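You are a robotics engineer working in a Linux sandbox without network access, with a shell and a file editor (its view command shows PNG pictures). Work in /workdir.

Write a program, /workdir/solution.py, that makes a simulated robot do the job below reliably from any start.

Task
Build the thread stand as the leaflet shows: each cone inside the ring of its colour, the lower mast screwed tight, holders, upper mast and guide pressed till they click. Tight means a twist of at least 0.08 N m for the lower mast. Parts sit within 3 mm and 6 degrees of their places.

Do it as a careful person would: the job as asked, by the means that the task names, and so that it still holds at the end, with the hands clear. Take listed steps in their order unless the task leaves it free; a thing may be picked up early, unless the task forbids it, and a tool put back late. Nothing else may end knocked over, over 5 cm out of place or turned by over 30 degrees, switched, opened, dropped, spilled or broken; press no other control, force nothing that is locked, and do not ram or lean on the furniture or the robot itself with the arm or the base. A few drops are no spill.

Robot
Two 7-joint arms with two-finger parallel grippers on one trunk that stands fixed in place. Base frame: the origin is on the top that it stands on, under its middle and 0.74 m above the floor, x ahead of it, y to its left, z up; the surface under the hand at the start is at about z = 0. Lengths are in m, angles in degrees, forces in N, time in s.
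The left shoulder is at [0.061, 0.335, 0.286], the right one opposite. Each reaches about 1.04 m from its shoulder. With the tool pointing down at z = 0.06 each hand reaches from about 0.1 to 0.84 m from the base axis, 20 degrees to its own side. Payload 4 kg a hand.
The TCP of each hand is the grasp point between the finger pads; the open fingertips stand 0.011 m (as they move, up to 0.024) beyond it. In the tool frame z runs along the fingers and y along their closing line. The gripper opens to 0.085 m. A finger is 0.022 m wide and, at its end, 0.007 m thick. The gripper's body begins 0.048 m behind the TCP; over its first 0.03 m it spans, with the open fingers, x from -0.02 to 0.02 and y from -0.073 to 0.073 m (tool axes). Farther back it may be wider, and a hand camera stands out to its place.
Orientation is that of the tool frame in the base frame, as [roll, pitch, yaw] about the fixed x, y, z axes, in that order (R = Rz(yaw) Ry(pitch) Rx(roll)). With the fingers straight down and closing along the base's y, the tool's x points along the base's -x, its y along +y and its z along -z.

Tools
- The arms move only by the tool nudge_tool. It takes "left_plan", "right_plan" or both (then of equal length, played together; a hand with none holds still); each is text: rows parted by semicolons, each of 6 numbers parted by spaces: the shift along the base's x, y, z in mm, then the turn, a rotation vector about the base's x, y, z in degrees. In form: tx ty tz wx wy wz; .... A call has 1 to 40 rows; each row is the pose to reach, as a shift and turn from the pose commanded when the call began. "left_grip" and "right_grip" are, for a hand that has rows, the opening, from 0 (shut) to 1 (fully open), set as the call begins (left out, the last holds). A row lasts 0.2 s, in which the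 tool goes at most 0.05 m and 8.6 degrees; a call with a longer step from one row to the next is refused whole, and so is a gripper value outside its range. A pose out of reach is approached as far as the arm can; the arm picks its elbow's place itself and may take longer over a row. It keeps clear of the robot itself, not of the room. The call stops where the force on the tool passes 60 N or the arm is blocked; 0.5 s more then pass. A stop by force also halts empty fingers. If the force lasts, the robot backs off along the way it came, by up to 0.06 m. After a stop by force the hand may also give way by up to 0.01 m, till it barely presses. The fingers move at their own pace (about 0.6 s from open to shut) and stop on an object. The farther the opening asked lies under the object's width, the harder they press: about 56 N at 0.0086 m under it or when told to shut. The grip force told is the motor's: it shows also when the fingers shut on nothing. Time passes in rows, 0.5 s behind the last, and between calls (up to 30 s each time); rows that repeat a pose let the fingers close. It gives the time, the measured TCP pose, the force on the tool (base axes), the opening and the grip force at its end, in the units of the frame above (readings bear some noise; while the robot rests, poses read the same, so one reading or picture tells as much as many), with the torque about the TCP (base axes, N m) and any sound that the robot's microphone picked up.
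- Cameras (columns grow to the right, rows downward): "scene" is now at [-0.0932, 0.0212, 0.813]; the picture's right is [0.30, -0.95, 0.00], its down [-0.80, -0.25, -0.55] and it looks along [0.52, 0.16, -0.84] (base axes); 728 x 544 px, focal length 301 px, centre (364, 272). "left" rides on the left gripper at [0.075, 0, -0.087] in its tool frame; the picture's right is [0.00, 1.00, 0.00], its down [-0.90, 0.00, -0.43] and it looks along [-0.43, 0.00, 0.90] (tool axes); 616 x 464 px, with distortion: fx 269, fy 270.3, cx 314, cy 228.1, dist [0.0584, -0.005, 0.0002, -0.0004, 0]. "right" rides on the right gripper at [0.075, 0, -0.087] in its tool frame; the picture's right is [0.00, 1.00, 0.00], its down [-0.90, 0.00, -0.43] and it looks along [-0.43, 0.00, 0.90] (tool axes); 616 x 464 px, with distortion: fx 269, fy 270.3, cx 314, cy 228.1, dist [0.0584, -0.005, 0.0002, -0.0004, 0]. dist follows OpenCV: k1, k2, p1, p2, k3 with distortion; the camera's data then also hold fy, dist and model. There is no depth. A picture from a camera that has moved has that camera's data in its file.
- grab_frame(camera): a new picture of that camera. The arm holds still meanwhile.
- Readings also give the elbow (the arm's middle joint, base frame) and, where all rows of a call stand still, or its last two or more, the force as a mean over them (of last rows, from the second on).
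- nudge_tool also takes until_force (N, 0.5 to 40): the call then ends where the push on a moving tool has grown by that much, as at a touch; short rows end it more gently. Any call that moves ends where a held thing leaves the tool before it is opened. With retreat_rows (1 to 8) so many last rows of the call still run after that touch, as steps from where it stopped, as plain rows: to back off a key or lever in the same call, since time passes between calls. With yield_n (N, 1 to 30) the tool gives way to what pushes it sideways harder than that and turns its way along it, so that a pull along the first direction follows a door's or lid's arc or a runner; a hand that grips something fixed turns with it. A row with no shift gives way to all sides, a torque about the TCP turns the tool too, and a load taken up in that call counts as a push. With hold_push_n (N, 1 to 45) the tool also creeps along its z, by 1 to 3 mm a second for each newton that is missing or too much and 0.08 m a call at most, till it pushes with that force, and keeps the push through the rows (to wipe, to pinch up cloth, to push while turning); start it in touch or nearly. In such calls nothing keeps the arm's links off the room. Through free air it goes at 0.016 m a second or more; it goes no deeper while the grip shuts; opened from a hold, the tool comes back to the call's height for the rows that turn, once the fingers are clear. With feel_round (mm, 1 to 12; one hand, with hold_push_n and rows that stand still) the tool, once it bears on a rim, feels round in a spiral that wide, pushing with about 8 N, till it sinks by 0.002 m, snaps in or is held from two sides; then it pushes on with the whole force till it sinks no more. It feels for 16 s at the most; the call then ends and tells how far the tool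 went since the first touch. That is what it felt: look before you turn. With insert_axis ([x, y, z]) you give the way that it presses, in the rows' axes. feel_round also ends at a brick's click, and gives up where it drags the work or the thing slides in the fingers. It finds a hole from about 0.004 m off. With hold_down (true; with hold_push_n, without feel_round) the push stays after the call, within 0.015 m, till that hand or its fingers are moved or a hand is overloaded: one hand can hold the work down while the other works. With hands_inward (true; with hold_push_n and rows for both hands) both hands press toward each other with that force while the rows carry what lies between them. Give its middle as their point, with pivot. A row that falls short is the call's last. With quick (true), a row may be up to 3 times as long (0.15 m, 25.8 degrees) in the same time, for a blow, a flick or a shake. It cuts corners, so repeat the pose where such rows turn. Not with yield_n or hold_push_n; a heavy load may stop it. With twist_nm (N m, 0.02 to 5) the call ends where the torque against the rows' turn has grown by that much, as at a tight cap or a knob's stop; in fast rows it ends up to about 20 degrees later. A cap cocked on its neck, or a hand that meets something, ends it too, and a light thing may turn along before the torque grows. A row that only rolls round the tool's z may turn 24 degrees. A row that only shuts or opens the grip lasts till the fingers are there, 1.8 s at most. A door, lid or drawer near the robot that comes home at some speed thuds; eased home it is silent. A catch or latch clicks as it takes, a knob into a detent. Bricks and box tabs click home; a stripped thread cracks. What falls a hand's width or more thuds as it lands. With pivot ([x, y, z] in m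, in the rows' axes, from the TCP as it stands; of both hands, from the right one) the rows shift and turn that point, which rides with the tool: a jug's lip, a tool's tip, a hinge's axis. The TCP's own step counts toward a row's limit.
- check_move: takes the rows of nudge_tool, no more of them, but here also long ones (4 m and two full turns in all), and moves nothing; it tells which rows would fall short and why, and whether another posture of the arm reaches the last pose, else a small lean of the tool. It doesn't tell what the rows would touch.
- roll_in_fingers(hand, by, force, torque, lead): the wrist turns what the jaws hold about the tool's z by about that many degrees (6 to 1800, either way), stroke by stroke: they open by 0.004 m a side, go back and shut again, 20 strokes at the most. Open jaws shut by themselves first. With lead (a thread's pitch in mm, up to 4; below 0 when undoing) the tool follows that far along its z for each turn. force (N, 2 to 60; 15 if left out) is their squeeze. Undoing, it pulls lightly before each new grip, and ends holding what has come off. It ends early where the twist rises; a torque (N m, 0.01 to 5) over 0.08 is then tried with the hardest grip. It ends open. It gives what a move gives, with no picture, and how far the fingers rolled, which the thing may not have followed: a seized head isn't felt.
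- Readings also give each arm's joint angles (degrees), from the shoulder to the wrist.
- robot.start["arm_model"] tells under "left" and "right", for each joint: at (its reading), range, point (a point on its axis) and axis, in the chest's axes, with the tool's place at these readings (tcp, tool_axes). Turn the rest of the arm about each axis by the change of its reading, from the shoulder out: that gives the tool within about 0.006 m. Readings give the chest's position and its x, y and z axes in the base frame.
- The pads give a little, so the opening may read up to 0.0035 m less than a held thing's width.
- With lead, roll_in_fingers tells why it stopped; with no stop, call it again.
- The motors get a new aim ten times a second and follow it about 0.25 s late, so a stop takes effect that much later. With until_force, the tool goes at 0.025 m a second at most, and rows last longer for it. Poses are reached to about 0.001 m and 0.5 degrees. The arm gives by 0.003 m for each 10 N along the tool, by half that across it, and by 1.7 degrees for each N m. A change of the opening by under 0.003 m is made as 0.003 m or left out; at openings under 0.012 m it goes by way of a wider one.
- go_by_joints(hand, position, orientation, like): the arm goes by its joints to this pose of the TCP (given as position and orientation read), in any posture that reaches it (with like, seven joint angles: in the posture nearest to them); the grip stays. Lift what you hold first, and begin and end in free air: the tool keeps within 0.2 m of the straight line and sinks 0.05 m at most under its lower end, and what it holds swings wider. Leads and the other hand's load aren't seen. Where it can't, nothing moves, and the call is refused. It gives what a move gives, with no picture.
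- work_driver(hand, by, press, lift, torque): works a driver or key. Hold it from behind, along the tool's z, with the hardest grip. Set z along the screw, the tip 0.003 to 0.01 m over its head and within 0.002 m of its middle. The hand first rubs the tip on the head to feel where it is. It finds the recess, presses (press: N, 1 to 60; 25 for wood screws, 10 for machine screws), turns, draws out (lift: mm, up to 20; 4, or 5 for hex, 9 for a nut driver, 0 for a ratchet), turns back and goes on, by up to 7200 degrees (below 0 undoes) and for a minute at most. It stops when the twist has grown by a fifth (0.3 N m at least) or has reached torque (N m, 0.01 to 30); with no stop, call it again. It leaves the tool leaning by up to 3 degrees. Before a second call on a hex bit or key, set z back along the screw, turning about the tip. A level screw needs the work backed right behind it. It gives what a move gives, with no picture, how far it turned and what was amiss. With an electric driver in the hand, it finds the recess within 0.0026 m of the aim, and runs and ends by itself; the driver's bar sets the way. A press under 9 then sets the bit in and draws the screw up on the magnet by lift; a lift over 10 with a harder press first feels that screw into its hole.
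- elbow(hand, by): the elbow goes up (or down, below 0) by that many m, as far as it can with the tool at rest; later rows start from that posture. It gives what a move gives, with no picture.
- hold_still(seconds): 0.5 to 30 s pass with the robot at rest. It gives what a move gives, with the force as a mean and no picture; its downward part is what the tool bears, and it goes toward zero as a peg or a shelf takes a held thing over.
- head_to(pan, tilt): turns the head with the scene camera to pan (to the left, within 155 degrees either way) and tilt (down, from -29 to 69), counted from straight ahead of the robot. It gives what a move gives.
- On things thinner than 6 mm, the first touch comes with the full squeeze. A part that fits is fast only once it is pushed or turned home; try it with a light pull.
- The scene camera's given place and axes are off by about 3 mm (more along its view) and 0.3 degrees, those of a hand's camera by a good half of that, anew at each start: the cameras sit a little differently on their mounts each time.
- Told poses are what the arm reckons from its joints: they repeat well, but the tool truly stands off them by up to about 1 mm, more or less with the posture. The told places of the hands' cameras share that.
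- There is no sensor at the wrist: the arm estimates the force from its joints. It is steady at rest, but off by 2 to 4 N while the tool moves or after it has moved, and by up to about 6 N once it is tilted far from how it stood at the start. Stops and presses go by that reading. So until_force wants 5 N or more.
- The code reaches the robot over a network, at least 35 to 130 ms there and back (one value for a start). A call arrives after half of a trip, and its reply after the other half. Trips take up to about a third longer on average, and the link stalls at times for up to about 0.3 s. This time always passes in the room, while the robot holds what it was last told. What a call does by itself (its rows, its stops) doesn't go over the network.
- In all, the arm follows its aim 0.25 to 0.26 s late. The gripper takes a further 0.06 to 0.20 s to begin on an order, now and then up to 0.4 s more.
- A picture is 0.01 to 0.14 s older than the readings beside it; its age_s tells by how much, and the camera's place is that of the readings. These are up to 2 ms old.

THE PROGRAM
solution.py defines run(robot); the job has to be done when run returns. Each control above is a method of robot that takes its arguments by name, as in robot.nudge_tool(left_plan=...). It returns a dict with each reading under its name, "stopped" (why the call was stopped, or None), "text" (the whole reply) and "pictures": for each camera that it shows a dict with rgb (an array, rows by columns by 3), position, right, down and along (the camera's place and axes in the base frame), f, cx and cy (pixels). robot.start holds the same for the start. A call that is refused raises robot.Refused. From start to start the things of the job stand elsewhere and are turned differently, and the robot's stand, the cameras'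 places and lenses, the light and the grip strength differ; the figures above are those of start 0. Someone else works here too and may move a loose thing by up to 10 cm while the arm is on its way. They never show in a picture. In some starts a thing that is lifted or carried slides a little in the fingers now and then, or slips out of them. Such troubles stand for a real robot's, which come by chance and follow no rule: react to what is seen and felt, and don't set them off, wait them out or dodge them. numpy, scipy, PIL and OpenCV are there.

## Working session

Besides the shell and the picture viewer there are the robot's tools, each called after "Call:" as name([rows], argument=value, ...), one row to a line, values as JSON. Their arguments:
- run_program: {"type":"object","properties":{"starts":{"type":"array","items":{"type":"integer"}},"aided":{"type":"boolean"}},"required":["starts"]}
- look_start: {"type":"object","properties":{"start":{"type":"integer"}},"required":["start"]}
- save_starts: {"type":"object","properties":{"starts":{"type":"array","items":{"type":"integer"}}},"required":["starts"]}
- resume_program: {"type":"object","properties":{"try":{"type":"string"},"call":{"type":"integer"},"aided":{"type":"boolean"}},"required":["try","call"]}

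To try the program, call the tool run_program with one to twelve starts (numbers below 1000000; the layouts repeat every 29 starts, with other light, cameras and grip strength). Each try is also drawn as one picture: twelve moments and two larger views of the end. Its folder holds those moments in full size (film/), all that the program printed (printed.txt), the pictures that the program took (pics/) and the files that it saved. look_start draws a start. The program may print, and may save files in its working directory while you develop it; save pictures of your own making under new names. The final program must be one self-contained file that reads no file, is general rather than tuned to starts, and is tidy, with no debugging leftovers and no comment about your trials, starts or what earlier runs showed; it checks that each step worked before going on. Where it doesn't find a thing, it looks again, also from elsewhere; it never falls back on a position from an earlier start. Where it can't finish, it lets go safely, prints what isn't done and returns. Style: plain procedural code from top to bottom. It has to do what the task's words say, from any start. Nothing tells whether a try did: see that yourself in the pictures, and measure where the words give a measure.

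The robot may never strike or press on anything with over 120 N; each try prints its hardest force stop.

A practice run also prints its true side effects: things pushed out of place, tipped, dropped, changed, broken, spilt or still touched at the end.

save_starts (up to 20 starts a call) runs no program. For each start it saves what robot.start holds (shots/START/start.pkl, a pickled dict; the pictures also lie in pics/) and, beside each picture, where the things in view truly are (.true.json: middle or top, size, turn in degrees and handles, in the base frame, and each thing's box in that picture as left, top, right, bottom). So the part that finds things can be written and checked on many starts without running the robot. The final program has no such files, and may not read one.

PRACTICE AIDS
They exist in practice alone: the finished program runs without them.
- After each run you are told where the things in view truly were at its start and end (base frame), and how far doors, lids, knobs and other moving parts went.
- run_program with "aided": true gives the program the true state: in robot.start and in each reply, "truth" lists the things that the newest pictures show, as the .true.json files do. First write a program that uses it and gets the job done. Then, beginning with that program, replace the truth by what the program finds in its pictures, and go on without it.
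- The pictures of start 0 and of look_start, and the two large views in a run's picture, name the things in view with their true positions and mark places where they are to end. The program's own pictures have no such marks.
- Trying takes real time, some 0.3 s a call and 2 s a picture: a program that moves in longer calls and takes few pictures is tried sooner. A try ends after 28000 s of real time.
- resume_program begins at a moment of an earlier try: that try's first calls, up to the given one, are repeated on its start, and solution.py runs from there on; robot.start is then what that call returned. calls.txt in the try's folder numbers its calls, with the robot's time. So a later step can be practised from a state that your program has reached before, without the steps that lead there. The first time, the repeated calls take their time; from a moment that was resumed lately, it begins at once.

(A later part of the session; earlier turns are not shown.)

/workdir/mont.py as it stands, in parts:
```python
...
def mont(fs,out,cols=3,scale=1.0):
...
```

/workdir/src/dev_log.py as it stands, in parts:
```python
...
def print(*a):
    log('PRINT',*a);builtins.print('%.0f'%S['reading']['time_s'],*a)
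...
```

```bash
cd /workdir && ls runs/022_start22/pics | tail -8; sed -n '248,256p' runs/022_start22/calls.txt | cut -c1-160; cat dev.py; cat mont.py; grep -v "locate\|  hold\|  stand\|  sink" runs/022_start25/log.txt | cut -c1-260 | tail -32
```

```text
509_left.json
509_left.png
512_left.json
512_left.png
520_right.json
520_right.png
521_scene.json
521_scene.png
248 558.7 s nudge_tool
249 560.7 s nudge_tool
250 560.9 s grab_frame
251 561.9 s check_move
252 566.7 s nudge_tool
253 566.9 s grab_frame
254 567.1 s grab_frame
255 567.5 s check_move
256 570.7 s nudge_tool
import sys,glob,json,time,pickle,os
sys.path.insert(0,'/workdir')
import cam
from mont import mont
for f in ['a_head','b_arm','c_room','d1_camera','d2_fit','d3_find','d4_fallen','e_grasp','f_survey','g_job']:
    if os.path.exists('/workdir/src/%s.py'%f): exec(compile(open('/workdir/src/%s.py'%f).read(),f,'exec'))
np.set_printoptions(precision=4,suppress=True,linewidth=170)
def reset(start=3):
    S.clear();st=pickle.load(open('/workdir/shots/%d/start.pkl'%(start%29),'rb'))
    S.update(reading=dict(st),mount={c:np.zeros(6) for c in HANDS+('scene',)},things=[],built=[],shunned=[],leaflets=[],held=None,sounds='');S['table colour']={};read_arm_model(st)
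CA=np.array([[0,1,0],[-0.902,0,-0.431],[-0.431,0,0.902]])
def load_view(path,width=0.0853):
    c=cam.load(path);name=path[:-4].split('_')[-1]
    if name in HANDS:
        A=np.array([c['right'],c['down'],c['along']]);axes=Rotation.from_matrix(A.T@CA).as_matrix()
        S['reading'][name+'_position']=c['position']-axes@[0.075,0,-0.087]
        S['reading'][name+'_orientation']=Rotation.from_matrix(axes).as_euler('xyz',degrees=True);S['reading'][name+'_gripper_width']=width
    v=make_view(name,c);v['rgb']=np.asarray(c['rgb'],np.float32);v['path']=path;return v
def pics(run): return [f for f in sorted(glob.glob(run+'/pics/*.png'),key=lambda f:int(f.split('/')[-1].split('_')[0])) if not f.split('/')[-1].startswith('000')]
def bgr(v): return v['rgb'][:,:,::-1].astype(np.uint8).copy()
PAL={'table':(0,90,140),'grey':(160,160,160),'dark':(-100,-100,-100),'red':(0,0,255),'blue':(255,0,0),'yellow':(0,255,255),'teal':(255,255,0),'mat':(0,140,0),'wood':(140,0,100)}
def classes(v):
    im=sum(v['class'][k][...,None]*np.array(c) for k,c in PAL.items())*v['open'][...,None]
    return np.clip(im,0,255).astype(np.uint8)
def draw(v,things,box=None,s=4,others=(),gain=1.2):
    pts=[outline(t,v,others)[1] for t in things];pts=np.vstack(pts) if pts else np.zeros((0,2))
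    if box is None:
        c=pixels(v,things[0]['foot']+things[0]['axis']*length_of(things[0]['kind'])/2);h=int(464/s)
        box=(int(np.clip(c[0]-h/2,0,616-h)),int(np.clip(c[1]-h/2,0,464-h)),h,h)
    im=cam.crop({'rgb':v['rgb']},*box,s,0,None,gain)
    for p in pts:
        x,y=int((p[0]-box[0]+.5)*s),int((p[1]-box[1]+.5)*s)
        if 0<=x<im.shape[1]-1 and 0<=y<im.shape[0]-1: im[y:y+2,x:x+2]=(0,255,0)
    return im
def sheet(ims,out,cols):
    h=max(i.shape[0] for i in ims);w=max(i.shape[1] for i in ims)
    ims=[np.pad(i,((0,h-i.shape[0]),(0,w-i.shape[1]),(0,0))) for i in ims]
    while len(ims)%cols: ims.append(ims[0]*0)
    cv2.imwrite(out,np.vstack([np.hstack(ims[k:k+cols]) for k in range(0,len(ims),cols)]))
def T(kind,x,y,z=0,yaw=0,axis=UP,**k): return dict(kind=kind,foot=np.array([x,y,z],float),axis=unit(axis),yaw=yaw,**k)
import cv2,glob,numpy as np,sys
def mont(fs,out,cols=3,scale=1.0):
    im=[]
    for f in fs:
        i=cv2.imread(f) if isinstance(f,str) else f
        i=cv2.resize(i,(int(616*scale),int(464*scale)),interpolation=cv2.INTER_AREA) if (i.shape[1]!=616 or scale!=1) else i
        if isinstance(f,str): cv2.putText(i,f.split('/')[-1][:-4],(3,15),0,0.5,(0,255,255),1)
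        im.append(i)
    while len(im)%cols: im.append(im[0]*0)
    cv2.imwrite(out,np.vstack([np.hstack(im[k:k+cols]) for k in range(0,len(im),cols)]))
if __name__=='__main__':
    fs=[f for f in sorted(glob.glob(sys.argv[1]+'/pics/*.png')) if not f.split('/')[-1].startswith('000')]
    a,b=int(sys.argv[2]),int(sys.argv[3])
    print(len(fs),[f.split('/')[-1] for f in fs[a:b]])
    mont(fs[a:b],sys.argv[4],int(sys.argv[5]) if len(sys.argv)>5 else 3,float(sys.argv[6]) if len(sys.argv)>6 else 1)
 662 #309    * nudge_tool None snap 
 666 #310   press 2.7 snap F22
 670 #314   SEATED holder 2 0.70 h0.0 t0 True truth e[-1.8 0.2 -1.1] y29 tilt 0/1
 670 #314 PLAN cone 0 left [393 12 92](320 0 0) seat 
 697 #332   SEATED cone 0 0.80 h-1.1 t0 True truth e[-1.1 -0.6 -0.9]
 697 #332 PLAN cone 2 right [144 65 92](70 0 0) seat 
 733 #352    * nudge_tool stopped in row 4 (right hand): it sank and bears again, or is held from two sides; the commanded pose is now the measured one  
 753 #357   SEATED cone 2 0.77 h0.5 t0 True truth e[1.7 3.2 -1.0]
 753 #357 PLAN cone 1 right [181 357 92](340 5 0) seat 
 779 #376   SEATED cone 1 0.76 h-0.2 t0 True truth e[5.1 0.9 -1.0]
 842 #414   close looks [('upper', 0.59, '[268 74 0]')] 4
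 842 #414 PRINT Trouble: no grip leaves room to move the upper
 945 #464   close looks [('upper', 0.47, '[271 75 12]')] 4
 945 #464 SURVEY cpu 22 MB 629 3 of 3 leaflets 2 [('block', 0.54, '[281 103 0]', '')]
1018 #502   close looks [('upper', 0.68, '[267 74 0]')] 4
1018 #502 PRINT Trouble: no grip leaves room to move the upper
1122 #552   close looks [('upper', 0.48, '[271 75 12]')] 4
1122 #552 SURVEY cpu 22 MB 629 3 of 3 leaflets 2 [('block', 0.54, '[281 103 -0]', '')]
1196 #590   close looks [('upper', 0.61, '[267 74 0]')] 4
1196 #590 PRINT Trouble: no grip leaves room to move the upper
1294 #638   close looks [('upper', 0.48, '[271 75 12]')] 4
1294 #638 SURVEY cpu 22 MB 629 3 of 3 leaflets 2 [('upper', 0.54, '[267 71 12]', '')]
1294 #638 PLAN upper 0 left [267 71 86](310 0 0) seat 
1341 #658    * nudge_tool None snap 
1343 #659   press -0.1 snap F16
1348 #663   SEATED upper 0 0.64 h-1.0 t0 True truth e[0.6 -1.2 -0.2]
1348 #663 PLAN guide 0 left [722 602 35](23 0 0) seat 
1366 #679    * nudge_tool stopped in row 4 (left hand): it sank and bears again, or is held from two sides; the commanded pose is now the measured one  
1373 #682    * nudge_tool None snap 
1376 #683   press 1.8 snap F28
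1380 #687   SEATED guide 0 0.67 h-0.7 t0 True truth e[-1.4 -2.4 0.1] y0
1387 #690 PRINT The stand is built.
```

```bash
cd /workdir && cat src/d1_camera.py src/d2_fit.py
```

```text
# ---------------------------------------------------------------- pictures

# Colours are taken as log(red / green), called warm, and log(green / blue), called sallow.
WOOD_COLOUR = (0.17, 0.27)


def lattice(*ranges):
    return np.stack(np.meshgrid(*ranges, indexing="ij"), -1).reshape(-1, len(ranges))


def aim_camera(view):
    """Sets the view's place and axes from the told ones and what is known of the camera's mount."""
    mount = S["mount"][view["camera"]]
    view["position"] = view["told position"] + mount[:3] @ view["told axes"]
    view["axes"] = turn_matrix(mount[3:]) @ view["told axes"]


def project(view, points):
    """Pixel column, row and depth of points."""
    local = (points - view["position"].astype(points.dtype)) @ view["axes"].T.astype(points.dtype)
    depth = np.maximum(local[..., 2], 0.01)
    x, y = local[..., 0] / depth, local[..., 1] / depth
    k1, k2, p1, p2, k3 = view["dist"]
    r2 = np.minimum(x * x + y * y, 3)
    gain = 1 + r2 * (k1 + r2 * (k2 + r2 * k3))
    return (view["cx"] + view["f"] * (x * gain + 2 * p1 * x * y + p2 * (r2 + 2 * x * x)),
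            view["cy"] + view["fy"] * (y * gain + 2 * p2 * x * y + p1 * (r2 + 2 * y * y)), depth)


def pixels(view, points):
    return np.stack(project(view, points)[:2], -1)


def sample(image, u, v):
    """The image at these places, and 0 outside it."""
    shape, count = np.shape(u), np.size(u)
    maps = [np.resize(np.clip(a, -9, 9999).astype(np.float32), (count // 1024 + 1, 1024)) for a in (u, v)]
    values = cv2.remap(image, *maps, cv2.INTER_LINEAR, borderMode=cv2.BORDER_CONSTANT)
    return values.reshape(-1, *image.shape[2:])[:count].reshape(*shape, *image.shape[2:])


def ramp(values, low, high):
    return np.clip((values - low) / (high - low), 0, 1).astype(np.float32)


def disk(radius):
    return cv2.getStructuringElement(cv2.MORPH_ELLIPSE, (2 * radius + 1, 2 * radius + 1))


def fill_hull(mask, view, points, value=1):
    hull = cv2.convexHull(np.round(np.clip(pixels(view, np.asarray(points, float)), -3000, 3000)).astype(np.int32))
    cv2.fillConvexPoly(mask, hull, value)


def fill_rods(mask, view, rods, margin):
    for a, b, radius in rods:
        axes = axes_of({"axis": unit(b - a), "yaw": 0.0})
        rim = (radius + margin) * heading(np.arange(0, 360, 15)) @ axes.T
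        if project(view, a)[2] > 0.1:
            fill_hull(mask, view, np.vstack([a + rim - margin * axes[:, 2], b + rim + margin * axes[:, 2]]))


def gripper_mask(view, p, axes, width):
    """The pixels that the hand's own fingers cover."""
    mask, tip, half = np.zeros(view["rgb"].shape[:2], np.uint8), fingertip(width), width / 2
    pad = [(half - 0.001, tip), (half + 0.007, tip), (half + 0.015, tip - 0.038), (half - 0.001, tip - 0.038)]
    inner = [(half + 0.001, tip - 0.038), (half + 0.015, tip - 0.035), (half + 0.018, tip - 0.044), (0.024, -0.085), (0.007, -0.085)]
    outer = [(half + 0.010, tip - 0.042), (half + 0.029, tip - 0.040), (0.064 + 0.16 * width, -0.061 - 0.2 * width), (0.03, -0.085)]
    palm = [(0, -0.048), (0.03, -0.048), (0.04, -0.085), (0, -0.085)]
    for corners, depth in ((pad, 0.0115), (inner, 0.017), (outer, 0.014), (palm, 0.012)):
        for side in (-1, 1):
            fill_hull(mask, view, [p + axes @ (x, side * y, z) for y, z in corners for x in (-depth, depth)])
    return cv2.dilate(mask, disk(2)) > 0


def table_colour(view, rgb, warm, sallow):
    """The commonest wood-like colour in the work area; the camera's last one if the view shows too little of it."""
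    plan = lattice(np.arange(0.0, 0.7, 0.004), np.arange(-0.7, 0.7, 0.004), [0.0])
    if "base" in S:
        out = np.linalg.norm(plan - S["base"]["foot"], axis=1)
        plan = plan[(out > BASE_RADIUS + 0.02) & (out < 0.45)]
    warm, sallow, light, shown = sample(np.dstack([warm, sallow, rgb.max(-1), view["open"]]), *project(view, plan)[:2]).T
    likely = (shown > 0.99) & (light > 60) & (light < 250)
    bins = np.arange(0.03, 0.35, 0.01), np.arange(0.16, 0.48, 0.01)
    counts = ndimage.gaussian_filter(np.histogram2d(warm[likely], sallow[likely], bins)[0], 1.5)
    if counts.sum() > 300:
        peak = np.unravel_index(counts.argmax(), counts.shape)
        S["table colour"][view["camera"]] = bins[0][peak[0]] + 0.005, bins[1][peak[1]] + 0.005
    return S["table colour"].get(view["camera"], WOOD_COLOUR)


def colour_classes(view):
    """How much each pixel looks like each material, judged against the colour of the table."""
    rgb = cv2.GaussianBlur(view["rgb"], (0, 0), 0.7)
    red, green, blue = np.log(rgb + 6).transpose(2, 0, 1)
    usual = np.float32(table_colour(view, rgb, red - green, green - blue))
    warm, sallow = red - green - usual[0], green - blue - usual[1]
    warm = np.where(rgb[..., 0] > 250, np.maximum(warm, 0), warm)
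    glare = ramp(rgb[..., 1], 246, 252) * ramp(rgb[..., 2], 234, 224)
    sallow = sallow * (1 - glare) + np.maximum(sallow, 0) * glare
    table = ramp(abs(warm), 0.15, 0.11) * ramp(sallow, -0.15, -0.10) * ramp(sallow, 0.24, 0.16) * view["open"]
    small = cv2.resize(np.dstack([table, table * green]), None, fx=0.125, fy=0.125, interpolation=cv2.INTER_AREA)
    small = cv2.GaussianBlur(small, (0, 0), 3) + 0.01 * small.mean((0, 1)) + 1e-6
    light = green - cv2.resize(small[..., 1] / small[..., 0], green.shape[::-1])
    grey = ramp(sallow, -0.11, -0.19) * ramp(sallow, -0.52, -0.42) * ramp(warm, -0.33, -0.26) * ramp(warm, 0.15, 0.05)
    leafy = sallow - 0.3 * warm
    view["class"] = {
        "warm": np.clip(warm, -0.5, 0.5), "sallow": np.clip(sallow, -0.7, 0.5),
        "table": table, "lit": ramp(light, -0.55, -0.35), "grey": grey,
        "dark": grey * ramp(light, -0.25, -0.5), "pale": grey * ramp(light, -0.9, -0.55),
        "red": ramp(warm, 0.15, 0.35) * ramp(sallow, 0.02, -0.08), "blue": ramp(sallow, -0.38, -0.5) * ramp(leafy, -0.3, -0.38),
        "yellow": ramp(sallow, 0.14, 0.3) * ramp(abs(warm), 0.35, 0.25),
        "teal": ramp(warm, -0.26, -0.36) * ramp(leafy, 0.03, -0.02) * ramp(leafy, -0.33, -0.25),
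        "mat": ramp(warm, -0.26, -0.36) * ramp(leafy, -0.01, 0.03),
        "wood": ramp(warm + 0.4 * sallow, 0.05, 0.11) * ramp(warm, 0.3, 0.22) * ramp(sallow, -0.08, -0.02) * ramp(sallow, 0.3, 0.2)}


def edge_maps(view):
    """For each pixel, the direction of its edge as a doubled angle, weighted by how sure the edge is."""
    tone = np.sqrt(view["rgb"] + 4)
    view["tone"] = cv2.GaussianBlur(tone + 1.2 * (tone - tone.mean(-1, keepdims=True)), (0, 0), 0.7)
    gx, gy = (cv2.Sobel(view["tone"], -1, dx, 1 - dx, scale=0.125) for dx in (1, 0))
    xx, xy, yy = (gx * gx).sum(-1), (gx * gy).sum(-1), (gy * gy).sum(-1)
    view["edges"] = np.dstack([xx - yy, 2 * xy]) * (view["open"] / (xx + yy + 0.12))[..., None]


def make_view(camera, picture):
    view = {"camera": camera, "rgb": np.asarray(picture["rgb"], np.float32), "told position": np.array(picture["position"], float),
            "told axes": np.array([picture["right"], picture["down"], picture["along"]], float),
            "f": float(picture["f"]), "fy": float(picture.get("fy", picture["f"])), "cx": float(picture["cx"]), "cy": float(picture["cy"]),
            "dist": [float(k) for k in picture.get("dist", [0] * 5)]}
    aim_camera(view)
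    view["open"] = np.ones(view["rgb"].shape[:2], np.float32)
    if camera in HANDS:
        view["tool"] = measured(camera)
        view["open"][gripper_mask(view, *view["tool"], opening(camera))] = 0
    colour_classes(view)
    edge_maps(view)
    mark_bulk(view)
    del view["rgb"]
    view["class"] = {name: image.astype(np.float16) for name, image in view["class"].items()}
    return view


def snap(camera):
    return make_view(camera, S["robot"].grab_frame(camera=camera)["pictures"][camera])


# ---------------------------------------------------------------- fitting the parts' shapes to pictures

def shifted(thing, step):
    """The thing shifted by step[:3] and turned about its middle by the rotation vector step[3:]."""
    turn, arm = turn_matrix(step[3:]), thing["axis"] * length_of(thing["kind"]) / 2
    mark, _, axis = (turn @ axes_of(thing)).T
    return {**thing, "foot": thing["foot"] + step[:3] + arm - turn @ arm, "axis": axis, "yaw": yaw_of(axis, mark)}


def circle(radius, height, pitch, centre=(0.0, 0.0)):
    angles = np.linspace(0, 360, int(max(8, 6.28 * radius / pitch)), endpoint=False)
    return radius * heading(angles) + [*centre, height], heading(angles + 90)


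def line(a, b, pitch):
    a, b = np.asarray(a, float), np.asarray(b, float)
    count = int(max(1, np.linalg.norm(b - a) / pitch))
    return a + (np.arange(count)[:, None] + 0.5) / count * (b - a), np.tile(unit(b - a), (count, 1))


def turned_edges(profile, eye, pitch, mirrored=None):
    """The rims of a turned shape and its sides as they show from the eye. A bright rod that lies
    mirrors the table on its flanks, so it seems to end where it mirrors the level direction."""
    edges = [circle(radius, height, pitch) for radius, height in profile]
    for (r0, h0), (r1, h1) in zip(profile[:-1], profile[1:]):
        grazing = (r0 + (eye[2] - h0) * (r1 - r0) / (h1 - h0)) / (np.hypot(*eye[:2]) + 1e-9) if h1 > h0 else 1
        for side in (-1, 1) if abs(grazing) < 1 else ():
            out = heading(bearing(eye) + side * np.degrees(np.arccos(grazing)))
            if mirrored is not None and r0 < 0.01:
                out = unit(heading(bearing(eye)) + side * mirrored)
            edges.append(line(r0 * out + h0 * UP, r1 * out + h1 * UP, pitch))
    return edges


def within(kind, points):
    """Which of these points, in the part's own axes, lie in its material."""
    if kind == "block":
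        return np.all(abs(points - BLOCK_SIZE * UP / 2) < BLOCK_SIZE / 2 - 0.0002, -1)
    radius, height = np.hypot(points[..., 0], points[..., 1]), points[..., 2]
    solid = (height > 0.0002) & (height < length_of(kind) - 0.0002) & (radius < radius_at(kind, height) - 0.0003)
    if kind in BORE:
        radii, heights = np.array(BORE[kind][::-1]).T
        solid &= radius > np.interp(height + 0.0002, heights, radii) + 0.0003
    if kind == "holder":
        solid &= (radius < 0.0077) | (height < 0.0025) | (radius * np.radians(abs(wrap(bearing(points), 60))) < 0.0007)
    return solid


def leaflet_edges(eye, pitch):
    """The rims of a leaflet's plate and board, less what the board hides."""
    half, (front, _, _, top) = EASEL[1]
    a, b, c, d, e, f = (np.array([side * half, *corner]) for corner in (front, top, (-front[0], 0.002)) for side in (-1, 1))
    rims = [line(start, end, pitch) for start, end in ((a, b), (c, d), (e, f), (a, c), (b, d), (a, e), (b, f))]
    points, directions = (np.vstack(column) for column in zip(*rims))
    normal = np.cross(b - a, c - a)
    share = (a - points) @ normal / ((eye - points) @ normal)
    crossing = points + share[:, None] * (eye - points)
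    hidden = (share > 0.01) & (abs(crossing[:, 0]) < half) & (crossing[:, 2] < top[1])
    return points[~hidden], directions[~hidden]


def own_edges(kind, eye, pitch, lying):
    """Points on the edges of a part that show from the eye, and their directions, in the part's own axes."""
    if kind == "leaflet":
        return leaflet_edges(eye, 4 * pitch)
    if kind == "base":
        edges = [circle(radius, BASE_TOP, 2 * pitch, RING_CIRCLE * heading(120 * k)[:2])
                 for k in range(3) for radius in (RING_INNER, RING_OUTER)]
    elif kind == "block":
        corners = BLOCK_SIZE / 2 * [(1, 1, 0), (-1, 1, 0), (-1, -1, 0), (1, -1, 0)]
        edges = [line(corners[k - 1] + h * UP, corners[k] + h * UP, pitch) for k in range(4) for h in (0, BLOCK_SIZE[2])]
    elif kind == "holder":
        edges = [circle(0.0205, 0.001, pitch), circle(0.0032, 0.040, pitch / 2)]
        rib = PROFILE[kind][1:] + [(0.008, 0.040)]
        for angle in range(0, 360, 60):
            for side in (-1, 1):
                corners = [r * heading(angle) + 0.0009 * side * heading(angle + 90) + h * UP for r, h in rib]
                edges += [line(a, b, pitch) for a, b in zip(corners[:-1], corners[1:])]
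            edges.append(line(*(0.008 * heading(angle + turn) + 0.040 * UP for turn in (12, 48)), pitch))
    else:
        edges = turned_edges(PROFILE[kind], eye, pitch, heading(0) if lying and kind == "lower" else None)
        edges += [circle(radius, height, pitch) for radius, height in BORE.get(kind, [])[:3]]
    for angle in range(0, 360, 120) if kind == "guide" else ():
        out = heading(angle)
        beside = 0.0015 * unit(np.cross(out, eye - 0.03 * out))
        edges += [line(0.014 * out + ARM_HEIGHT * UP + side * beside, 0.053 * out + ARM_HEIGHT * UP + side * beside, 2 * pitch)
                  for side in (-1, 1)]
        edges += [circle(radius, ARM_HEIGHT, 2 * pitch, RING_CIRCLE * out[:2]) for radius in (0.004, 0.0068)]
    points, directions = (np.vstack(column) for column in zip(*edges))
    if kind == "base":
        return points, directions
    reach = np.r_[0.0005:0.012:0.001, 0.012:0.1:0.003]
    hidden = within(kind, points[:, None] + reach[:, None] * unit(eye - points)[:, None]).any(1)
    return points[~hidden], directions[~hidden]


def outline(thing, view, others=()):
    """The thing's edges that the view can show: points, their pixels and the edges' normals in the picture."""
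    axes = axes_of(thing)
    eye = (view["position"] - thing["foot"]) @ axes
    points, directions = own_edges(thing["kind"], eye, max(0.001, 1.6 * np.linalg.norm(eye) / view["f"]), abs(axes[2, 2]) < 0.7)
    points, directions = thing["foot"] + points @ axes.T, directions @ axes.T
    at = pixels(view, points)
    along = unit(pixels(view, points + 0.0005 * directions) - at)
    normals = np.column_stack([-along[:, 1], along[:, 0]])
    shown = np.minimum(*(sample(view["open"], *(at + side * normals).T) for side in (-2, 2))) > 0.99
    rods = [rod for other in others for rod in rods_of(other)]
    if rods and shown.any():
        sight = points[shown, None] + np.r_[0.005:0.03:0.003, 0.03:0.2:0.005][:, None] * unit(view["position"] - points[shown])[:, None]
        shown[shown] = rod_gap(sight, rods, 0.002).min(1) > 0.0008
    return points[shown], at[shown], normals[shown]


def edge_response(view, at, normals):
    doubled = np.stack([normals[:, 0] ** 2 - normals[:, 1] ** 2, 2 * normals[:, 0] * normals[:, 1]], -1)
    return (sample(view["edges"], at[..., 0], at[..., 1]) * doubled).sum(-1)


def motion(thing, view, points, freedoms):
    """How these points of the thing move in the picture with each freedom: points by 2 by freedoms."""
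    middle, at = middle_of(thing), pixels(view, points)
    return np.stack([(pixels(view, points + 0.02 * (f[:3] + np.cross(np.radians(f[3:]), points - middle))) - at) / 0.02
                     for f in freedoms], -1)


def slide(thing, views, freedoms, steps, others=()):
    """The thing moved along its freedoms, by one of these steps, to where its edges match the views best."""
    total = np.zeros(len(steps))
    for view in views:
        points, at, normals = outline(thing, view, others)
        if len(points):
            keep = slice(None, None, len(points) // 250 + 1)
            moved = at[keep] + np.einsum("pif,sf->spi", motion(thing, view, points[keep], freedoms), steps)
            total += edge_response(view, moved, normals[keep]).sum(1)
    return shifted(thing, steps[total.argmax()] @ freedoms)


def edge_offsets(view, at, normals, span):
    """How far along each normal the nearest strong edge lies, and its weight."""
    t = np.arange(-span - 1, span + 1.01, 0.5)
    tone = sample(view["tone"], at[:, :1] + t * normals[:, :1], at[:, 1:] + t * normals[:, 1:])
    slope, t = np.linalg.norm(tone[:, 2:] - tone[:, :-2], axis=-1), t[1:-1]
    before, here, after = slope[:, :-2], slope[:, 1:-1], slope[:, 2:]
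    worth = here * (here >= before) * (here > after) * np.exp(-(t[1:-1] / span) ** 2)
    rows, best = np.arange(len(at)), worth.argmax(1)
    before, here, after = before[rows, best], here[rows, best], after[rows, best]
    offsets = t[1:-1][best] + 0.25 * (before - after) / np.minimum(before - 2 * here + after, -1e-6)
    found = worth[rows, best] > 0
    offsets = np.where(found, offsets, 0)
    return offsets, found * np.maximum(edge_response(view, at + offsets[:, None] * normals, normals), 0) ** 2


def refine(thing, views, freedoms, others=()):
    """Fits the thing to the edges near its outline. Each freedom is a step of about the likely error."""
    gone = np.zeros(len(freedoms))
    for span in (2.5, 2.0, 1.5, 1.5):
        normal, right = np.eye(len(freedoms)), -gone
        for view in views:
            points, at, normals = outline(thing, view, others)
            if len(points):
                offsets, weights = edge_offsets(view, at, normals, span)
                weights = 0.5 * weights / (1 + (offsets / (0.5 * span)) ** 2)
                rows = np.einsum("pif,pi->pf", motion(thing, view, points, freedoms), normals)
                normal, right = normal + rows.T @ (weights[:, None] * rows), right + rows.T @ (weights * offsets)
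        step = np.linalg.solve(normal, right)
        thing, gone = shifted(thing, step @ freedoms), gone + step
    return thing


def edge_match(thing, view, others=()):
    """How well the view bears the thing's edges out, from 0 to 1, and how many edge points it shows."""
    points, at, normals = outline(thing, view, others)
    if len(points) < 10:
        return 0.0, 0
    offsets, weights = edge_offsets(view, at, normals, 1.5)
    return float(np.mean(np.sqrt(weights) * (abs(offsets) < 1.3))), len(points)


def freedoms_of(*steps):
    """Freedoms from pairs of a direction and a size: metres of shift if under 0.1, else degrees of turn."""
    return np.array([np.r_[size * np.asarray(way), 0, 0, 0] if size < 0.1 else np.r_[0, 0, 0, size * np.asarray(way)]
                     for way, size in steps])


def fit_on_table(thing, views, others=(), reach=0.006, height=0.0001):
    """Fits a thing that rests as it did, from up to `reach` away."""
    kind, near = thing["kind"], np.linspace(-1, 1, 2 * int(reach / 0.0008) + 1)
    steps = [((1, 0, 0), reach), ((0, 1, 0), reach)]
    marked = kind in ("base", "block", "guide", "holder") or not upright(thing)
    if marked:
        steps.append((UP, 8 if kind in ("holder", "guide") else 5))
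    thing = slide(thing, views, freedoms_of(*steps), lattice(near, near, *[np.linspace(-1, 1, 7)] * marked), others)
    steps.append((UP, height if upright(thing) else 0.0006))
    if thing.get("askew"):
        steps.append((np.cross(UP, heading(bearing(thing["axis"]))), 1))
    return refine(thing, views, freedoms_of(*steps), others)
```

```bash
cd /workdir && cat src/d3_find.py src/d4_fallen.py; python3 - <<'E'
import glob
from mont import mont
fs=sorted(glob.glob('runs/022_start22/pics/*.png'),key=lambda f:int(f.split('/')[-1].split('_')[0]))
print([f.split('/')[-1] for f in fs[-4:]])
mont(fs[-2:],'tmp/a.png',2,1)
E
```

```text
# ---------------------------------------------------------------- finding things

PLAN_CELL = 0.0025
MATERIALS = ("dark", "pale", "grey", "teal", "wood") + COLOURS
# For each kind its material, and the levels at which to look for it when it stands.
LOOKS = {"cup": ("dark", (0.008,)), "holder": ("pale", (0.018, 0.03)), "cone": (None, (0.03, 0.05, 0.075)),
         "upper": ("teal", (0.03, 0.05, 0.07)), "guide": ("teal", (0.018,)), "lower": ("grey", (0.008, 0.018, 0.085)),
         "block": ("wood", (0.008,))}


def material_of(thing):
    return thing.get("colour") or LOOKS[thing["kind"]][0]


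def mark_bulk(view):
    """Tells bare table from big things such as leaflets and arms, which may hide parts."""
    scale = view["f"] / view["position"][2]
    bare = (view["class"]["table"] + view["class"]["mat"] * view["open"] > 0.5).astype(np.uint8)
    bare = cv2.morphologyEx(cv2.medianBlur(bare, 3), cv2.MORPH_OPEN, disk(1))
    labels, sizes = cv2.connectedComponentsWithStats(bare, connectivity=4)[1:3]
    view["bare"] = (bare > 0) & (sizes[labels, cv2.CC_STAT_AREA] > (0.12 * scale) ** 2)
    rest = (~view["bare"] & (view["open"] > 0)).astype(np.uint8)
    core = cv2.distanceTransform(rest, cv2.DIST_L2, 3) > 0.045 * scale
    view["bulk"] = cv2.distanceTransform((~core).astype(np.uint8), cv2.DIST_L2, 3) < 0.045 * scale
    view["plain"] = view["open"] * ~view["bulk"]


def plan_grid(centre, half):
    steps = np.arange(-half, half, PLAN_CELL, dtype=np.float32)
    return np.stack(np.meshgrid(np.float32(centre[0]) + steps, np.float32(centre[1]) + steps, [np.float32(0)], indexing="ij"), -1)[:, :, 0]


def layer(views, grid, height, names, mask, blank=0.02):
    """What the views show, on the mean, of each material on a level plane; `blank` views that show nothing count with them."""
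    total, weight = np.zeros((*grid.shape[:2], len(names)), np.float32), np.float32(blank)
    for view in views:
        u, v, depth = project(view, grid + np.float32(height) * UP.astype(np.float32))
        share = cv2.remap(view[mask], u, v, cv2.INTER_LINEAR) * (0.4 / np.maximum(depth, 0.3)) ** 2 * (depth > 0.05)
        images = np.stack([view["class"][name] for name in names], -1, dtype=np.float32)
        total += share[..., None] * cv2.remap(images, u, v, cv2.INTER_LINEAR).reshape(total.shape)
        weight = weight + share
    return dict(zip(names, (total / weight[..., None]).transpose(2, 0, 1).copy()))


def contrast(image, gap, inside, outside, share=0.8):
    """The image's mean where a shape's gap lies in one range, less its mean where it lies in another."""
    inner, outer = (((gap >= low) & (gap <= high)).astype(np.float32) for low, high in (inside, outside))
    return cv2.filter2D(image, -1, inner / inner.sum() - share * outer / outer.sum())


def peaks(score, count, apart):
    """The cells of the highest local maxima."""
    cells = np.argwhere((score == ndimage.maximum_filter(score, int(2 * apart / PLAN_CELL) + 1)) & (score > 0.08))
    return [tuple(cell) for cell in cells[np.argsort(-score[tuple(cells.T)])][:count]]


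def find_base(views, centre, half):
    """The base by its three rings, or None."""
    grid = plan_grid(centre, half)
    colours, gap = layer(views, grid, BASE_TOP, ("warm", "sallow"), "open"), np.linalg.norm(plan_grid((0, 0), 0.0525)[1:, 1:], axis=-1)
    rings = [ramp(contrast(image, gap, (RING_INNER, RING_OUTER), (RING_OUTER + 0.003, 0.047), 1.0), 0, 0.3) ** (1 / 3)
             for image in (colours["warm"], -colours["sallow"], colours["sallow"])]
    score, yaws = np.zeros(grid.shape[:2], np.float32), np.zeros(grid.shape[:2])
    for yaw in range(0, 360, 4):
        shifts = np.round(RING_CIRCLE * heading(yaw + 120 * np.arange(3))[:, :2] / PLAN_CELL).astype(int)
        trial = np.prod([np.roll(ring, -shift, (0, 1)) for ring, shift in zip(rings, shifts)], 0)
        yaws[trial > score] = yaw
        score = np.maximum(score, trial)
    best, found = 0.45, None
    for cell in peaks(score, 5, 0.03):
        base = {"kind": "base", "foot": grid[cell].astype(float), "axis": UP, "yaw": yaws[cell]}
        base = fit_on_table(base, views, built_parts(base))
        worth = min(base_match(base, views), 2 * score[cell])
        if worth > best:
            best, found = worth, base
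    return found


def base_match(base, views):
    matches = np.array([edge_match(base, view, built_parts(base)) for view in views])
    return float(matches[:, 0] @ matches[:, 1] / (matches[:, 1].sum() + 20))


def calibrate(views):
    """Finds how each camera sits on its mount, and the base's place, from the rings in all views."""
    cameras = sorted({view["camera"] for view in views})
    for span in (3.0, 2.0, 1.5):
        base, seen = S["base"], []
        for view in views:
            points, at, normals = outline(base, view, built_parts(base))
            if len(points) > 30 and base_match(base, [view]) > (0.3 if span < 3 else -1):
                offsets, weights = edge_offsets(view, at, normals, span)
                seen.append((view, points - base["foot"], at + offsets[:, None] * normals, normals, np.sqrt(weights * 60 / len(points))))
        if not seen:
            return

        def misfit(x):
            mounts = x[3:].reshape(-1, 6) * [0.0015, 0.0015, 0.002, 0.18, 0.18, 0.18]
            S["mount"].update({camera: mount * (1 if camera in HANDS else 1.8) for camera, mount in zip(cameras, mounts)})
            errors = [x[3:], 0.01 * x[:3]]
            for view, points, found, normals, weights in seen:
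                aim_camera(view)
                moved = base["foot"] + 0.001 * np.r_[x[:2], 0] + points @ turn_matrix(x[2] * UP).T
                errors.append(weights * ((pixels(view, moved) - found) * normals).sum(1))
            return np.concatenate(errors)

        x = least_squares(misfit, np.zeros(3 + 6 * len(cameras)), loss="soft_l1", f_scale=1.0, max_nfev=8).x
        misfit(x)
        base.update(shifted(base, np.r_[0.001 * x[:2], 0, 0, 0, x[2]]))
        for view in views:
            aim_camera(view)


def body_share(thing, view, image):
    """The mean of an image over what the view shows of the thing's body."""
    kind, axes = thing["kind"], axes_of(thing)
    if kind == "block":
        local = lattice(np.linspace(-0.045, 0.045, 10), [-0.014, 0, 0.014], [BLOCK_SIZE[2]])
    else:
        heights = np.linspace(0.15, 0.6 if kind == "cone" else 0.9, 8) * length_of(kind)
        local = np.vstack([0.45 * radius_at(kind, h) * heading(np.arange(0, 360, 60) + 3000 * h) + h * UP for h in heights])
    at = pixels(view, thing["foot"] + local @ axes.T).T
    shown = sample(view["open"], *at)
    return float(shown @ sample(image.astype(np.float32), *at) / (shown.sum() + 1))


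def likeness(thing, views, count, others=()):
    """How well the views that show the thing best bear it out, by edges and by colour."""
    scores = []
    for view in views:
        match, points = edge_match(thing, view, others)
        mirrors = thing["kind"] == "lower" and upright(thing)
        colour = 1 if mirrors else body_share(thing, view, view["class"][material_of(thing)])
        scores.append(match * min(1, 0.25 + colour) * min(1, points / 50))
    return sum(sorted(scores)[-count:]) / count


def guesses(wanted, lying, layers, grid, free):
    """Rough places of a kind of thing, from the shapes that its material makes on the level planes."""
    kind, material, offsets = wanted["kind"], material_of(wanted), plan_grid((0, 0), 0.075)[1:, 1:]
    if kind == "block" or lying:
        turns, scores = np.arange(0, 180 if kind == "block" else 360, 10), []
        for turn in turns:
            along, aside = offsets @ heading(turn), abs(offsets @ heading(turn + 90))
            if kind == "block":
                gap, level = np.maximum(abs(along) - BLOCK_SIZE[0] / 2, aside - BLOCK_SIZE[1] / 2), 0.008
            else:
                gap = np.maximum(abs(along) - length_of(kind) / 2, aside - radius_at(kind, along + length_of(kind) / 2))
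                level = 0.008 if radius_at(kind, 0.004) < 0.015 else 0.018
            scores.append(contrast(layers[level][material], gap, (-1, -0.002), (0.003, 0.012)))
        scores = np.array(scores)
        found = [(grid[cell].astype(float), float(turns[scores[(slice(None), *cell)].argmax()]))
                 for cell in peaks(scores.max(0) * free, 6, 0.02)]
        if kind == "block":
            return [{**wanted, "foot": middle, "axis": UP, "yaw": turn} for middle, turn in found]
        return [laid_down(wanted, middle, turn + flip) for middle, turn in found for flip in (0, 180)]
    score = np.mean([contrast(layers[level][material], np.linalg.norm(offsets, axis=-1) - radius_at(kind, level),
                              (-1, -0.25 * radius_at(kind, level)), (0.007, 0.016)) for level in LOOKS[kind][1]], 0)
    turns = {"holder": (0, 15, 30, 45), "guide": range(0, 120, 15)}.get(kind, (0,))
    return [{**wanted, "foot": grid[cell] + height * UP, "axis": UP, "yaw": float(turn)}
            for cell in peaks(score * free, 8 if kind in ("cup", "holder", "lower") else 3, 0.015)
            for turn in turns for height in ((0, BLOCK_SIZE[2]) if kind == "upper" else (0,))]


def views_on(thing, views):
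    """The views that show a thing from nearest and most plainly: the close ones alone, if there are two."""
    middle = middle_of(thing)
    probes = middle + lattice([-0.02, 0, 0.02], [-0.02, 0, 0.02], [0.0])
    worth = [sample(view["plain"], *pixels(view, probes).T).mean() ** 2 / np.linalg.norm(view["position"] - middle) ** 2 for view in views]
    least = 9 if sum(w > 9 for w in worth) >= 2 else 0.3
    return [views[k] for k in np.argsort(worth)[::-1][:5] if worth[k] > least], 2 if least == 9 else 3


def part_on_seat(sort, k, views):
    """The likeliest place of a part that is on this seat, home or not."""
    seat = seat_for(sort["kind"], k)
    kind, others = seat["kind"], [part for part in built_parts(S["base"]) if (part["kind"], part["place"]) != (seat["kind"], k)]
    part = {**sort, "foot": seat["foot"], "axis": UP, "yaw": seat["yaw"]}
    trials = []
    for turn in {"holder": range(0, 60, 6), "guide": range(-60, 60, 6)}.get(kind, [0]):
        for height in np.arange(0, seat["entry"] - 0.004, 0.008):
            trials.append(slide(shifted(part, np.r_[height * UP, turn * UP]), views, freedoms_of((UP, 0.001)), lattice(np.arange(-3, 5)), others))
    for way, tilt in itertools.product(range(0, 360, 45), (5, 9)) if kind == "cone" else ():
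        axis = turn_matrix(tilt * heading(way)) @ UP
        trials.append({**part, "foot": seat["foot"] + 0.004 * UP - 0.015 * axis * [1, 1, 0], "axis": axis})
    trials.sort(key=lambda trial: -sum(edge_match(trial, view, others)[0] for view in views))
    plain = freedoms_of((UP, 0.002), (UP, 3), ((1, 0, 0), 0.0003), ((0, 1, 0), 0.0003))
    tilted = np.vstack([plain, freedoms_of(((1, 0, 0), 2), ((0, 1, 0), 2))])
    trials = [refine(trial, views, plain if trial["axis"][2] > 0.9999 else tilted, others) for trial in trials[:3]]
    part = max(trials, key=lambda trial: sum(edge_match(trial, view, others)[0] for view in views))
    return {**part, "place": k, "on": seat["on"], "threaded": kind not in ("cup", "cone"),
            "likeness": likeness(part, views, min(len(views), 2), others)}


def is_home(part):
    """Whether a part found on a seat is down on it, upright, and of the seat's colour."""
    seat = seat_of(S["base"], part["kind"], part["place"])
    return same_sort(part, seat) and part["foot"][2] - seat["foot"][2] < 0.0038 and tilt_of(part) < TRUE_TO


def same_sort(a, b):
    return (a["kind"], a.get("colour")) == (b["kind"], b.get("colour"))


def overlaps(thing, others):
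    rods = [rod for other in others if "block" not in (other["kind"], thing["kind"]) for rod in rods_of(other)]
    return rod_gap(middle_of(thing)[None], rods)[0] < 0.002


def less(wanted, found):
    """The wanted things that are not among those found."""
    missing = list(wanted)
    for thing in found:
        missing.remove(next(sort for sort in missing if same_sort(sort, thing)))
    return missing


def sorts_among(things):
    return list({(thing["kind"], thing.get("colour")): thing for thing in things}.values())


def tried(guess, views):
    """A guess fitted to the views that show it best, with its likeness."""
    near, count = views_on(guess, views)
    thing = fit_on_table(guess, near[:4], reach=0.008 if guess["kind"] == "cone" else 0.005) if near else guess
    return {**thing, "likeness": likeness(thing, near, count)}


def find_things(views, wanted, known, trials):
    """As many of the wanted things as the views show, and the likeliest places of the others.
    Some are known already, and some places have been tried."""
    grid = plan_grid(S["base"]["foot"], 0.6)
    layers = {level: layer(views, grid, level, MATERIALS, "plain") for level in {level for _, levels in LOOKS.values() for level in levels}}
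    ground = np.max([sample(view["bare"].astype(np.float32), *project(view, grid)[:2]) for view in views], 0)
    out = np.linalg.norm(grid - S["base"]["foot"], axis=-1)
    free = ramp(cv2.blur(np.maximum(ground, out < BASE_RADIUS).astype(np.float32), (41, 41)), 0.15, 0.5) * (out > 0.02)
    found, missing, trials, built = list(known), less(wanted, known), list(trials), built_parts(S["base"])
    for lying in (False, True):
        for sort in sorts_among(missing):
            for lies in (False, True) if sort["kind"] == "lower" and not lying else (lying,):
                for guess in guesses(sort, lies, layers, grid, free) if not lies or sort["kind"] in LYING_GRIP else []:
                    trials.append(tried({**guess, "foot": guess["foot"] + floor_under(middle_of(guess)) * UP}, views))
        trials.sort(key=lambda thing: -thing["likeness"])
        for thing in trials:
            if (any(same_sort(w, thing) for w in missing) and thing["likeness"] > (0.5 if "place" in thing else 0.4)
                    and not overlaps(thing, found + built * ("place" not in thing))):
                found.append(thing)
                missing = less(wanted, found)
    doubts = []
    for thing in trials:
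        sought = any(same_sort(w, thing) and w["kind"] != "block" for w in missing)
        if sought and len(doubts) < len(missing) + 1 and thing["likeness"] > 0.08 and not overlaps(thing, found + built + doubts):
            doubts.append(thing)
    return found, doubts


def find_leaflets(views):
    """The leaflets on their easels, from their footprints in the map and their edges."""
    offsets, bare = lattice(*[CELL * np.arange(-27, 28)] * 2, [0]).reshape(55, 55, 3), S["seen"][:, :, 0].astype(np.float32)
    yaws = np.arange(0, 180, 3)
    gaps = [np.maximum(abs(offsets @ heading(yaw)) - 0.21, abs(offsets @ heading(yaw + 90)) - 0.0965) for yaw in yaws]
    scores = np.array([contrast(bare, gap, (0.01, 0.025), (-1, 0.003), 8) for gap in gaps])
    found, near = [], np.linspace(-1, 1, 13)
    freedoms = freedoms_of(((1, 0, 0), 0.016), ((0, 1, 0), 0.016), (UP, 3))
    for cell in peaks(scores.max(0), 4, 0.03):
        foot, yaw = (GRID_LOW + CELL * np.r_[cell, 0]) * [1, 1, 0], yaws[scores[(slice(None), *cell)].argmax()]
        nearest = views[:1] + sorted(views[1:], key=lambda view: np.linalg.norm((view["position"] - foot)[:2]))[:5]
        for flip in (0, 180):
            leaflet = {"kind": "leaflet", "foot": foot, "axis": UP, "yaw": float(yaw + flip)}
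            leaflet = refine(slide(leaflet, nearest, freedoms, lattice(near, near, near[::2])), nearest, freedoms / 4)
            matches, counts = np.array([edge_match(leaflet, view) for view in nearest]).T
            found.append({**leaflet, "likeness": matches @ counts / (counts.sum() + 20)})
    found.sort(key=lambda leaflet: -leaflet["likeness"])
    return [leaflet for k, leaflet in enumerate(found) if leaflet["likeness"] > 0.4
            and all(np.linalg.norm(leaflet["foot"] - other["foot"]) > 0.19 for other in found[:k])]


def map_room(views, anew):
    """Maps what else stands about: all below the tallest thing's height that no view has seen through."""
    cells = np.stack(np.meshgrid(*[np.float32(low) + CELL * np.arange(n, dtype=np.float32) for low, n in zip(GRID_LOW, GRID_SHAPE)],
                                 indexing="ij"), -1)
    rods = [rod for thing in S["things"] for rod in rods_of(thing)]
    if anew:
        S["seen"] = np.zeros(GRID_SHAPE, bool)
    for view in views:
        known = np.zeros(view["bare"].shape, np.uint8)
        fill_rods(known, view, rods, 0.0055)
        clear = np.pad(view["bare"] | (known > 0) & (view["plain"] > 0), 1).astype(np.uint8)
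        margin = cv2.distanceTransform(clear, cv2.DIST_L2, 3)[1:-1, 1:-1].copy()
        u, v, depth = project(view, cells)
        S["seen"] |= (sample(margin, u, v) * depth > 0.006 * view["f"]) & (depth > 0.03)
    rods += fixed_rods()
    S["seen"][:, :, 0] |= np.min([rod_gap(cells[:, :, 0] + height * UP, rods) for height in (0.0, 0.095)], 0) < 0.014
    if anew:
        S["leaflets"] = find_leaflets(views)
        S["seen"][:, :, 0] |= leaflet_gap(cells[:, :, 0] * [1, 1, 0]) < 0.022
    occupied = ~S["seen"] & ~S["seen"][:, :, :1] & (cells[..., 2] < TALLEST)
    occupied &= ndimage.binary_opening(occupied.any(-1), np.ones((2, 2)))[..., None]
    S["room"] = CELL * (ndimage.distance_transform_edt(~occupied) - ndimage.distance_transform_edt(occupied))
    S["ground"] = CELL * (ndimage.distance_transform_edt(S["seen"][:, :, 0]) - 1)


# ---------------------------------------------------------------- finding a part that has fallen or leans

VOXEL, SEARCH_REACH, PART_REACH = 0.0025, 14, 29


def unexplained(view, things):
    """The pixels of a view in which neither these things nor the base's markings account for an edge."""
    known, base, round_about = np.zeros(view["open"].shape, np.uint8), S["base"], heading(np.arange(0, 360, 10))
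    fill_rods(known, view, rods_of(base)[:1], 0.003)
    fill_hull(known, view, base["foot"] + BASE_TOP * UP + (BASE_RADIUS - 0.004) * round_about, 0)
    for k in range(3):
        fill_hull(known, view, spindle(base, k) + (RING_OUTER + 0.002) * round_about)
        fill_hull(known, view, spindle(base, k) + (RING_INNER - 0.003) * round_about, 0)
    fill_rods(known, view, rods_of(base)[1:] + [rod for thing in things if thing is not base for rod in rods_of(thing)], 0.002)
    return view["open"] * (1 - cv2.dilate(known, disk(1)))


def strange_spots(views):
    """Where the views agree on edges that nothing known accounts for, the plainest near the last loss first."""
    grid = plan_grid(S["base"]["foot"], 0.6)
    views = [{**view, "new": unexplained(view, S["things"]), "class": {"edge": ramp(np.linalg.norm(view["edges"], axis=-1), 0.4, 0.8)}}
             for view in views]
    score = np.max([cv2.GaussianBlur(layer(views, grid, level, ["edge"], "new", 0.7)["edge"], (0, 0), 6) for level in (0.01, 0.03, 0.06)], 0)
    score -= 0.5 * np.linalg.norm((grid - S.get("held last at", S["base"]["foot"]))[..., :2], axis=-1)
    spots = [grid[cell].astype(float) for cell in peaks(score, 40, 0.04)]
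    return [{"kind": "spot", "foot": spot + 0.02 * UP, "axis": UP} for spot in spots
            if leaflet_gap(spot[None])[0] > 0.012 and rod_gap(spot[None], fixed_rods())[0] > 0.018 and beyond_table(spot) < 0.12]


def clearance(points, things):
    return np.minimum(rod_gap(points, [rod for thing in things if thing["kind"] != "block" for rod in rods_of(thing)], 0.01), points[..., 2])


def edge_volumes(views, centre, others):
    """For each view and eight directions in it, how strong an unexplained edge shows at each voxel round a point:
    from 150 for none to 250, and 0 inside the table or a known thing."""
    side = VOXEL * np.arange(-SEARCH_REACH - PART_REACH, SEARCH_REACH + PART_REACH + 1, dtype=np.float32)
    voxels, volumes = lattice(side, side, side) + centre.astype(np.float32), []
    free = clearance(voxels, others) > -0.003
    for view in views:
        (u, v, _), new = project(view, voxels), unexplained(view, others)
        volumes.append([])
        for angle in range(0, 360, 45):
            response = np.maximum(view["edges"] @ np.float32(heading(angle)[:2]), 0) ** 2 * new
            response = np.maximum(cv2.GaussianBlur(cv2.dilate(response, disk(1)), (0, 0), 1.5), 0.25 * (1 - new))
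            volumes[-1].append((free * (175 + 100 * sample(response - 0.25, u, v))).astype(np.uint8).reshape([len(side)] * 3))
    return volumes


def attitudes(sort, centre):
    """The part with its middle at a point, turned every way in which it could be found there."""
    count = 700 if length_of(sort["kind"]) > 0.05 else 300
    heights = 1 - (2 * np.arange(count) + 1) / count
    axes = np.sqrt(1 - heights ** 2)[:, None] * heading(137.5 * np.arange(count)) + heights[:, None] * UP
    yaws = {"holder": (0, 20, 40), "guide": range(0, 120, 12)}.get(sort["kind"], (0,))
    return [{**sort, "foot": centre - axis * length_of(sort["kind"]) / 2, "axis": axis, "yaw": float(yaw)} for axis in axes for yaw in yaws]


def edge_tally(thing, views, others):
    """How many more of the thing's edges the views bear out than chance would; less if it is sunk in something."""
    rims = np.vstack([circle(radius, height, 0.01)[0] for radius, height in PROFILE[thing["kind"]]])
    sunk = -clearance(thing["foot"] + rims @ axes_of(thing).T, others).min()
    matches, counts = np.array([edge_match(thing, view, others) for view in views]).T
    return (matches - 0.35 - 40 * max(sunk - 0.002, 0)) @ counts


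def fit_freely(thing, views, others):
    """Fits a part that may lean any way."""
    x, y, z = axes_of(thing).T
    freedoms = freedoms_of((x, 0.002), (y, 0.002), (z, 0.002), (x, 4), (y, 4), *[(z, 6)] * (thing["kind"] in ("holder", "guide")))
    thing = slide(thing, views, freedoms, lattice(*[np.linspace(-1, 1, 3)] * len(freedoms)), others)
    return refine(refine(thing, views, freedoms, others), views, freedoms, others)


def find_fallen(sort, spot, views, others):
    """The likeliest place of a part that rests anyhow within a few centimetres of a spot."""
    centre, size = np.r_[spot[:2], max(spot[2], VOXEL * SEARCH_REACH)], 2 * SEARCH_REACH + 1
    volumes, trials = edge_volumes(views, centre, others), []
    for thing in attitudes(sort, centre):
        total = np.zeros([size] * 3, np.float32)
        for view, volume in zip(views, volumes):
            points, _, normals = outline(thing, view)
            keep = slice(None, None, len(points) // 70 + 1)
            cells = np.round((points[keep] - centre) / VOXEL).astype(int) + PART_REACH
            ways = np.round(2 * bearing(normals[keep]) / 45).astype(int) % 8
            found = np.zeros([size] * 3, np.uint16)
            for way, (i, j, k) in zip(ways, cells):
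                found += volume[way][i:i + size, j:j + size, k:k + size]
            total += (found - np.float32(175 * len(cells))) / np.sqrt(len(cells) + 1)
        step = VOXEL * (np.array(np.unravel_index(total.argmax(), total.shape)) - SEARCH_REACH)
        trials.append((total.max(), {**thing, "foot": thing["foot"] + step}))
    picked = []
    for _, thing in sorted(trials, key=lambda trial: -trial[0]):
        if len(picked) < 16 and sum(thing["axis"] @ other["axis"] > 0.94 for other in picked) < 4:
            picked.append(thing)
    for count in (3, 1):
        picked += [fit_freely(thing, views, others) for thing in picked]
        picked = sorted(picked, key=lambda thing: -edge_tally(thing, views, others))[:count]
    thing = {**picked[0], "likeness": likeness(picked[0], views, 3, others) - 0.03}
    return {**thing, "askew": True} if tilt_of(thing) > TRUE_TO else {**thing, "axis": UP}
['509_left.png', '512_left.png', '520_right.png', '521_scene.png']
```

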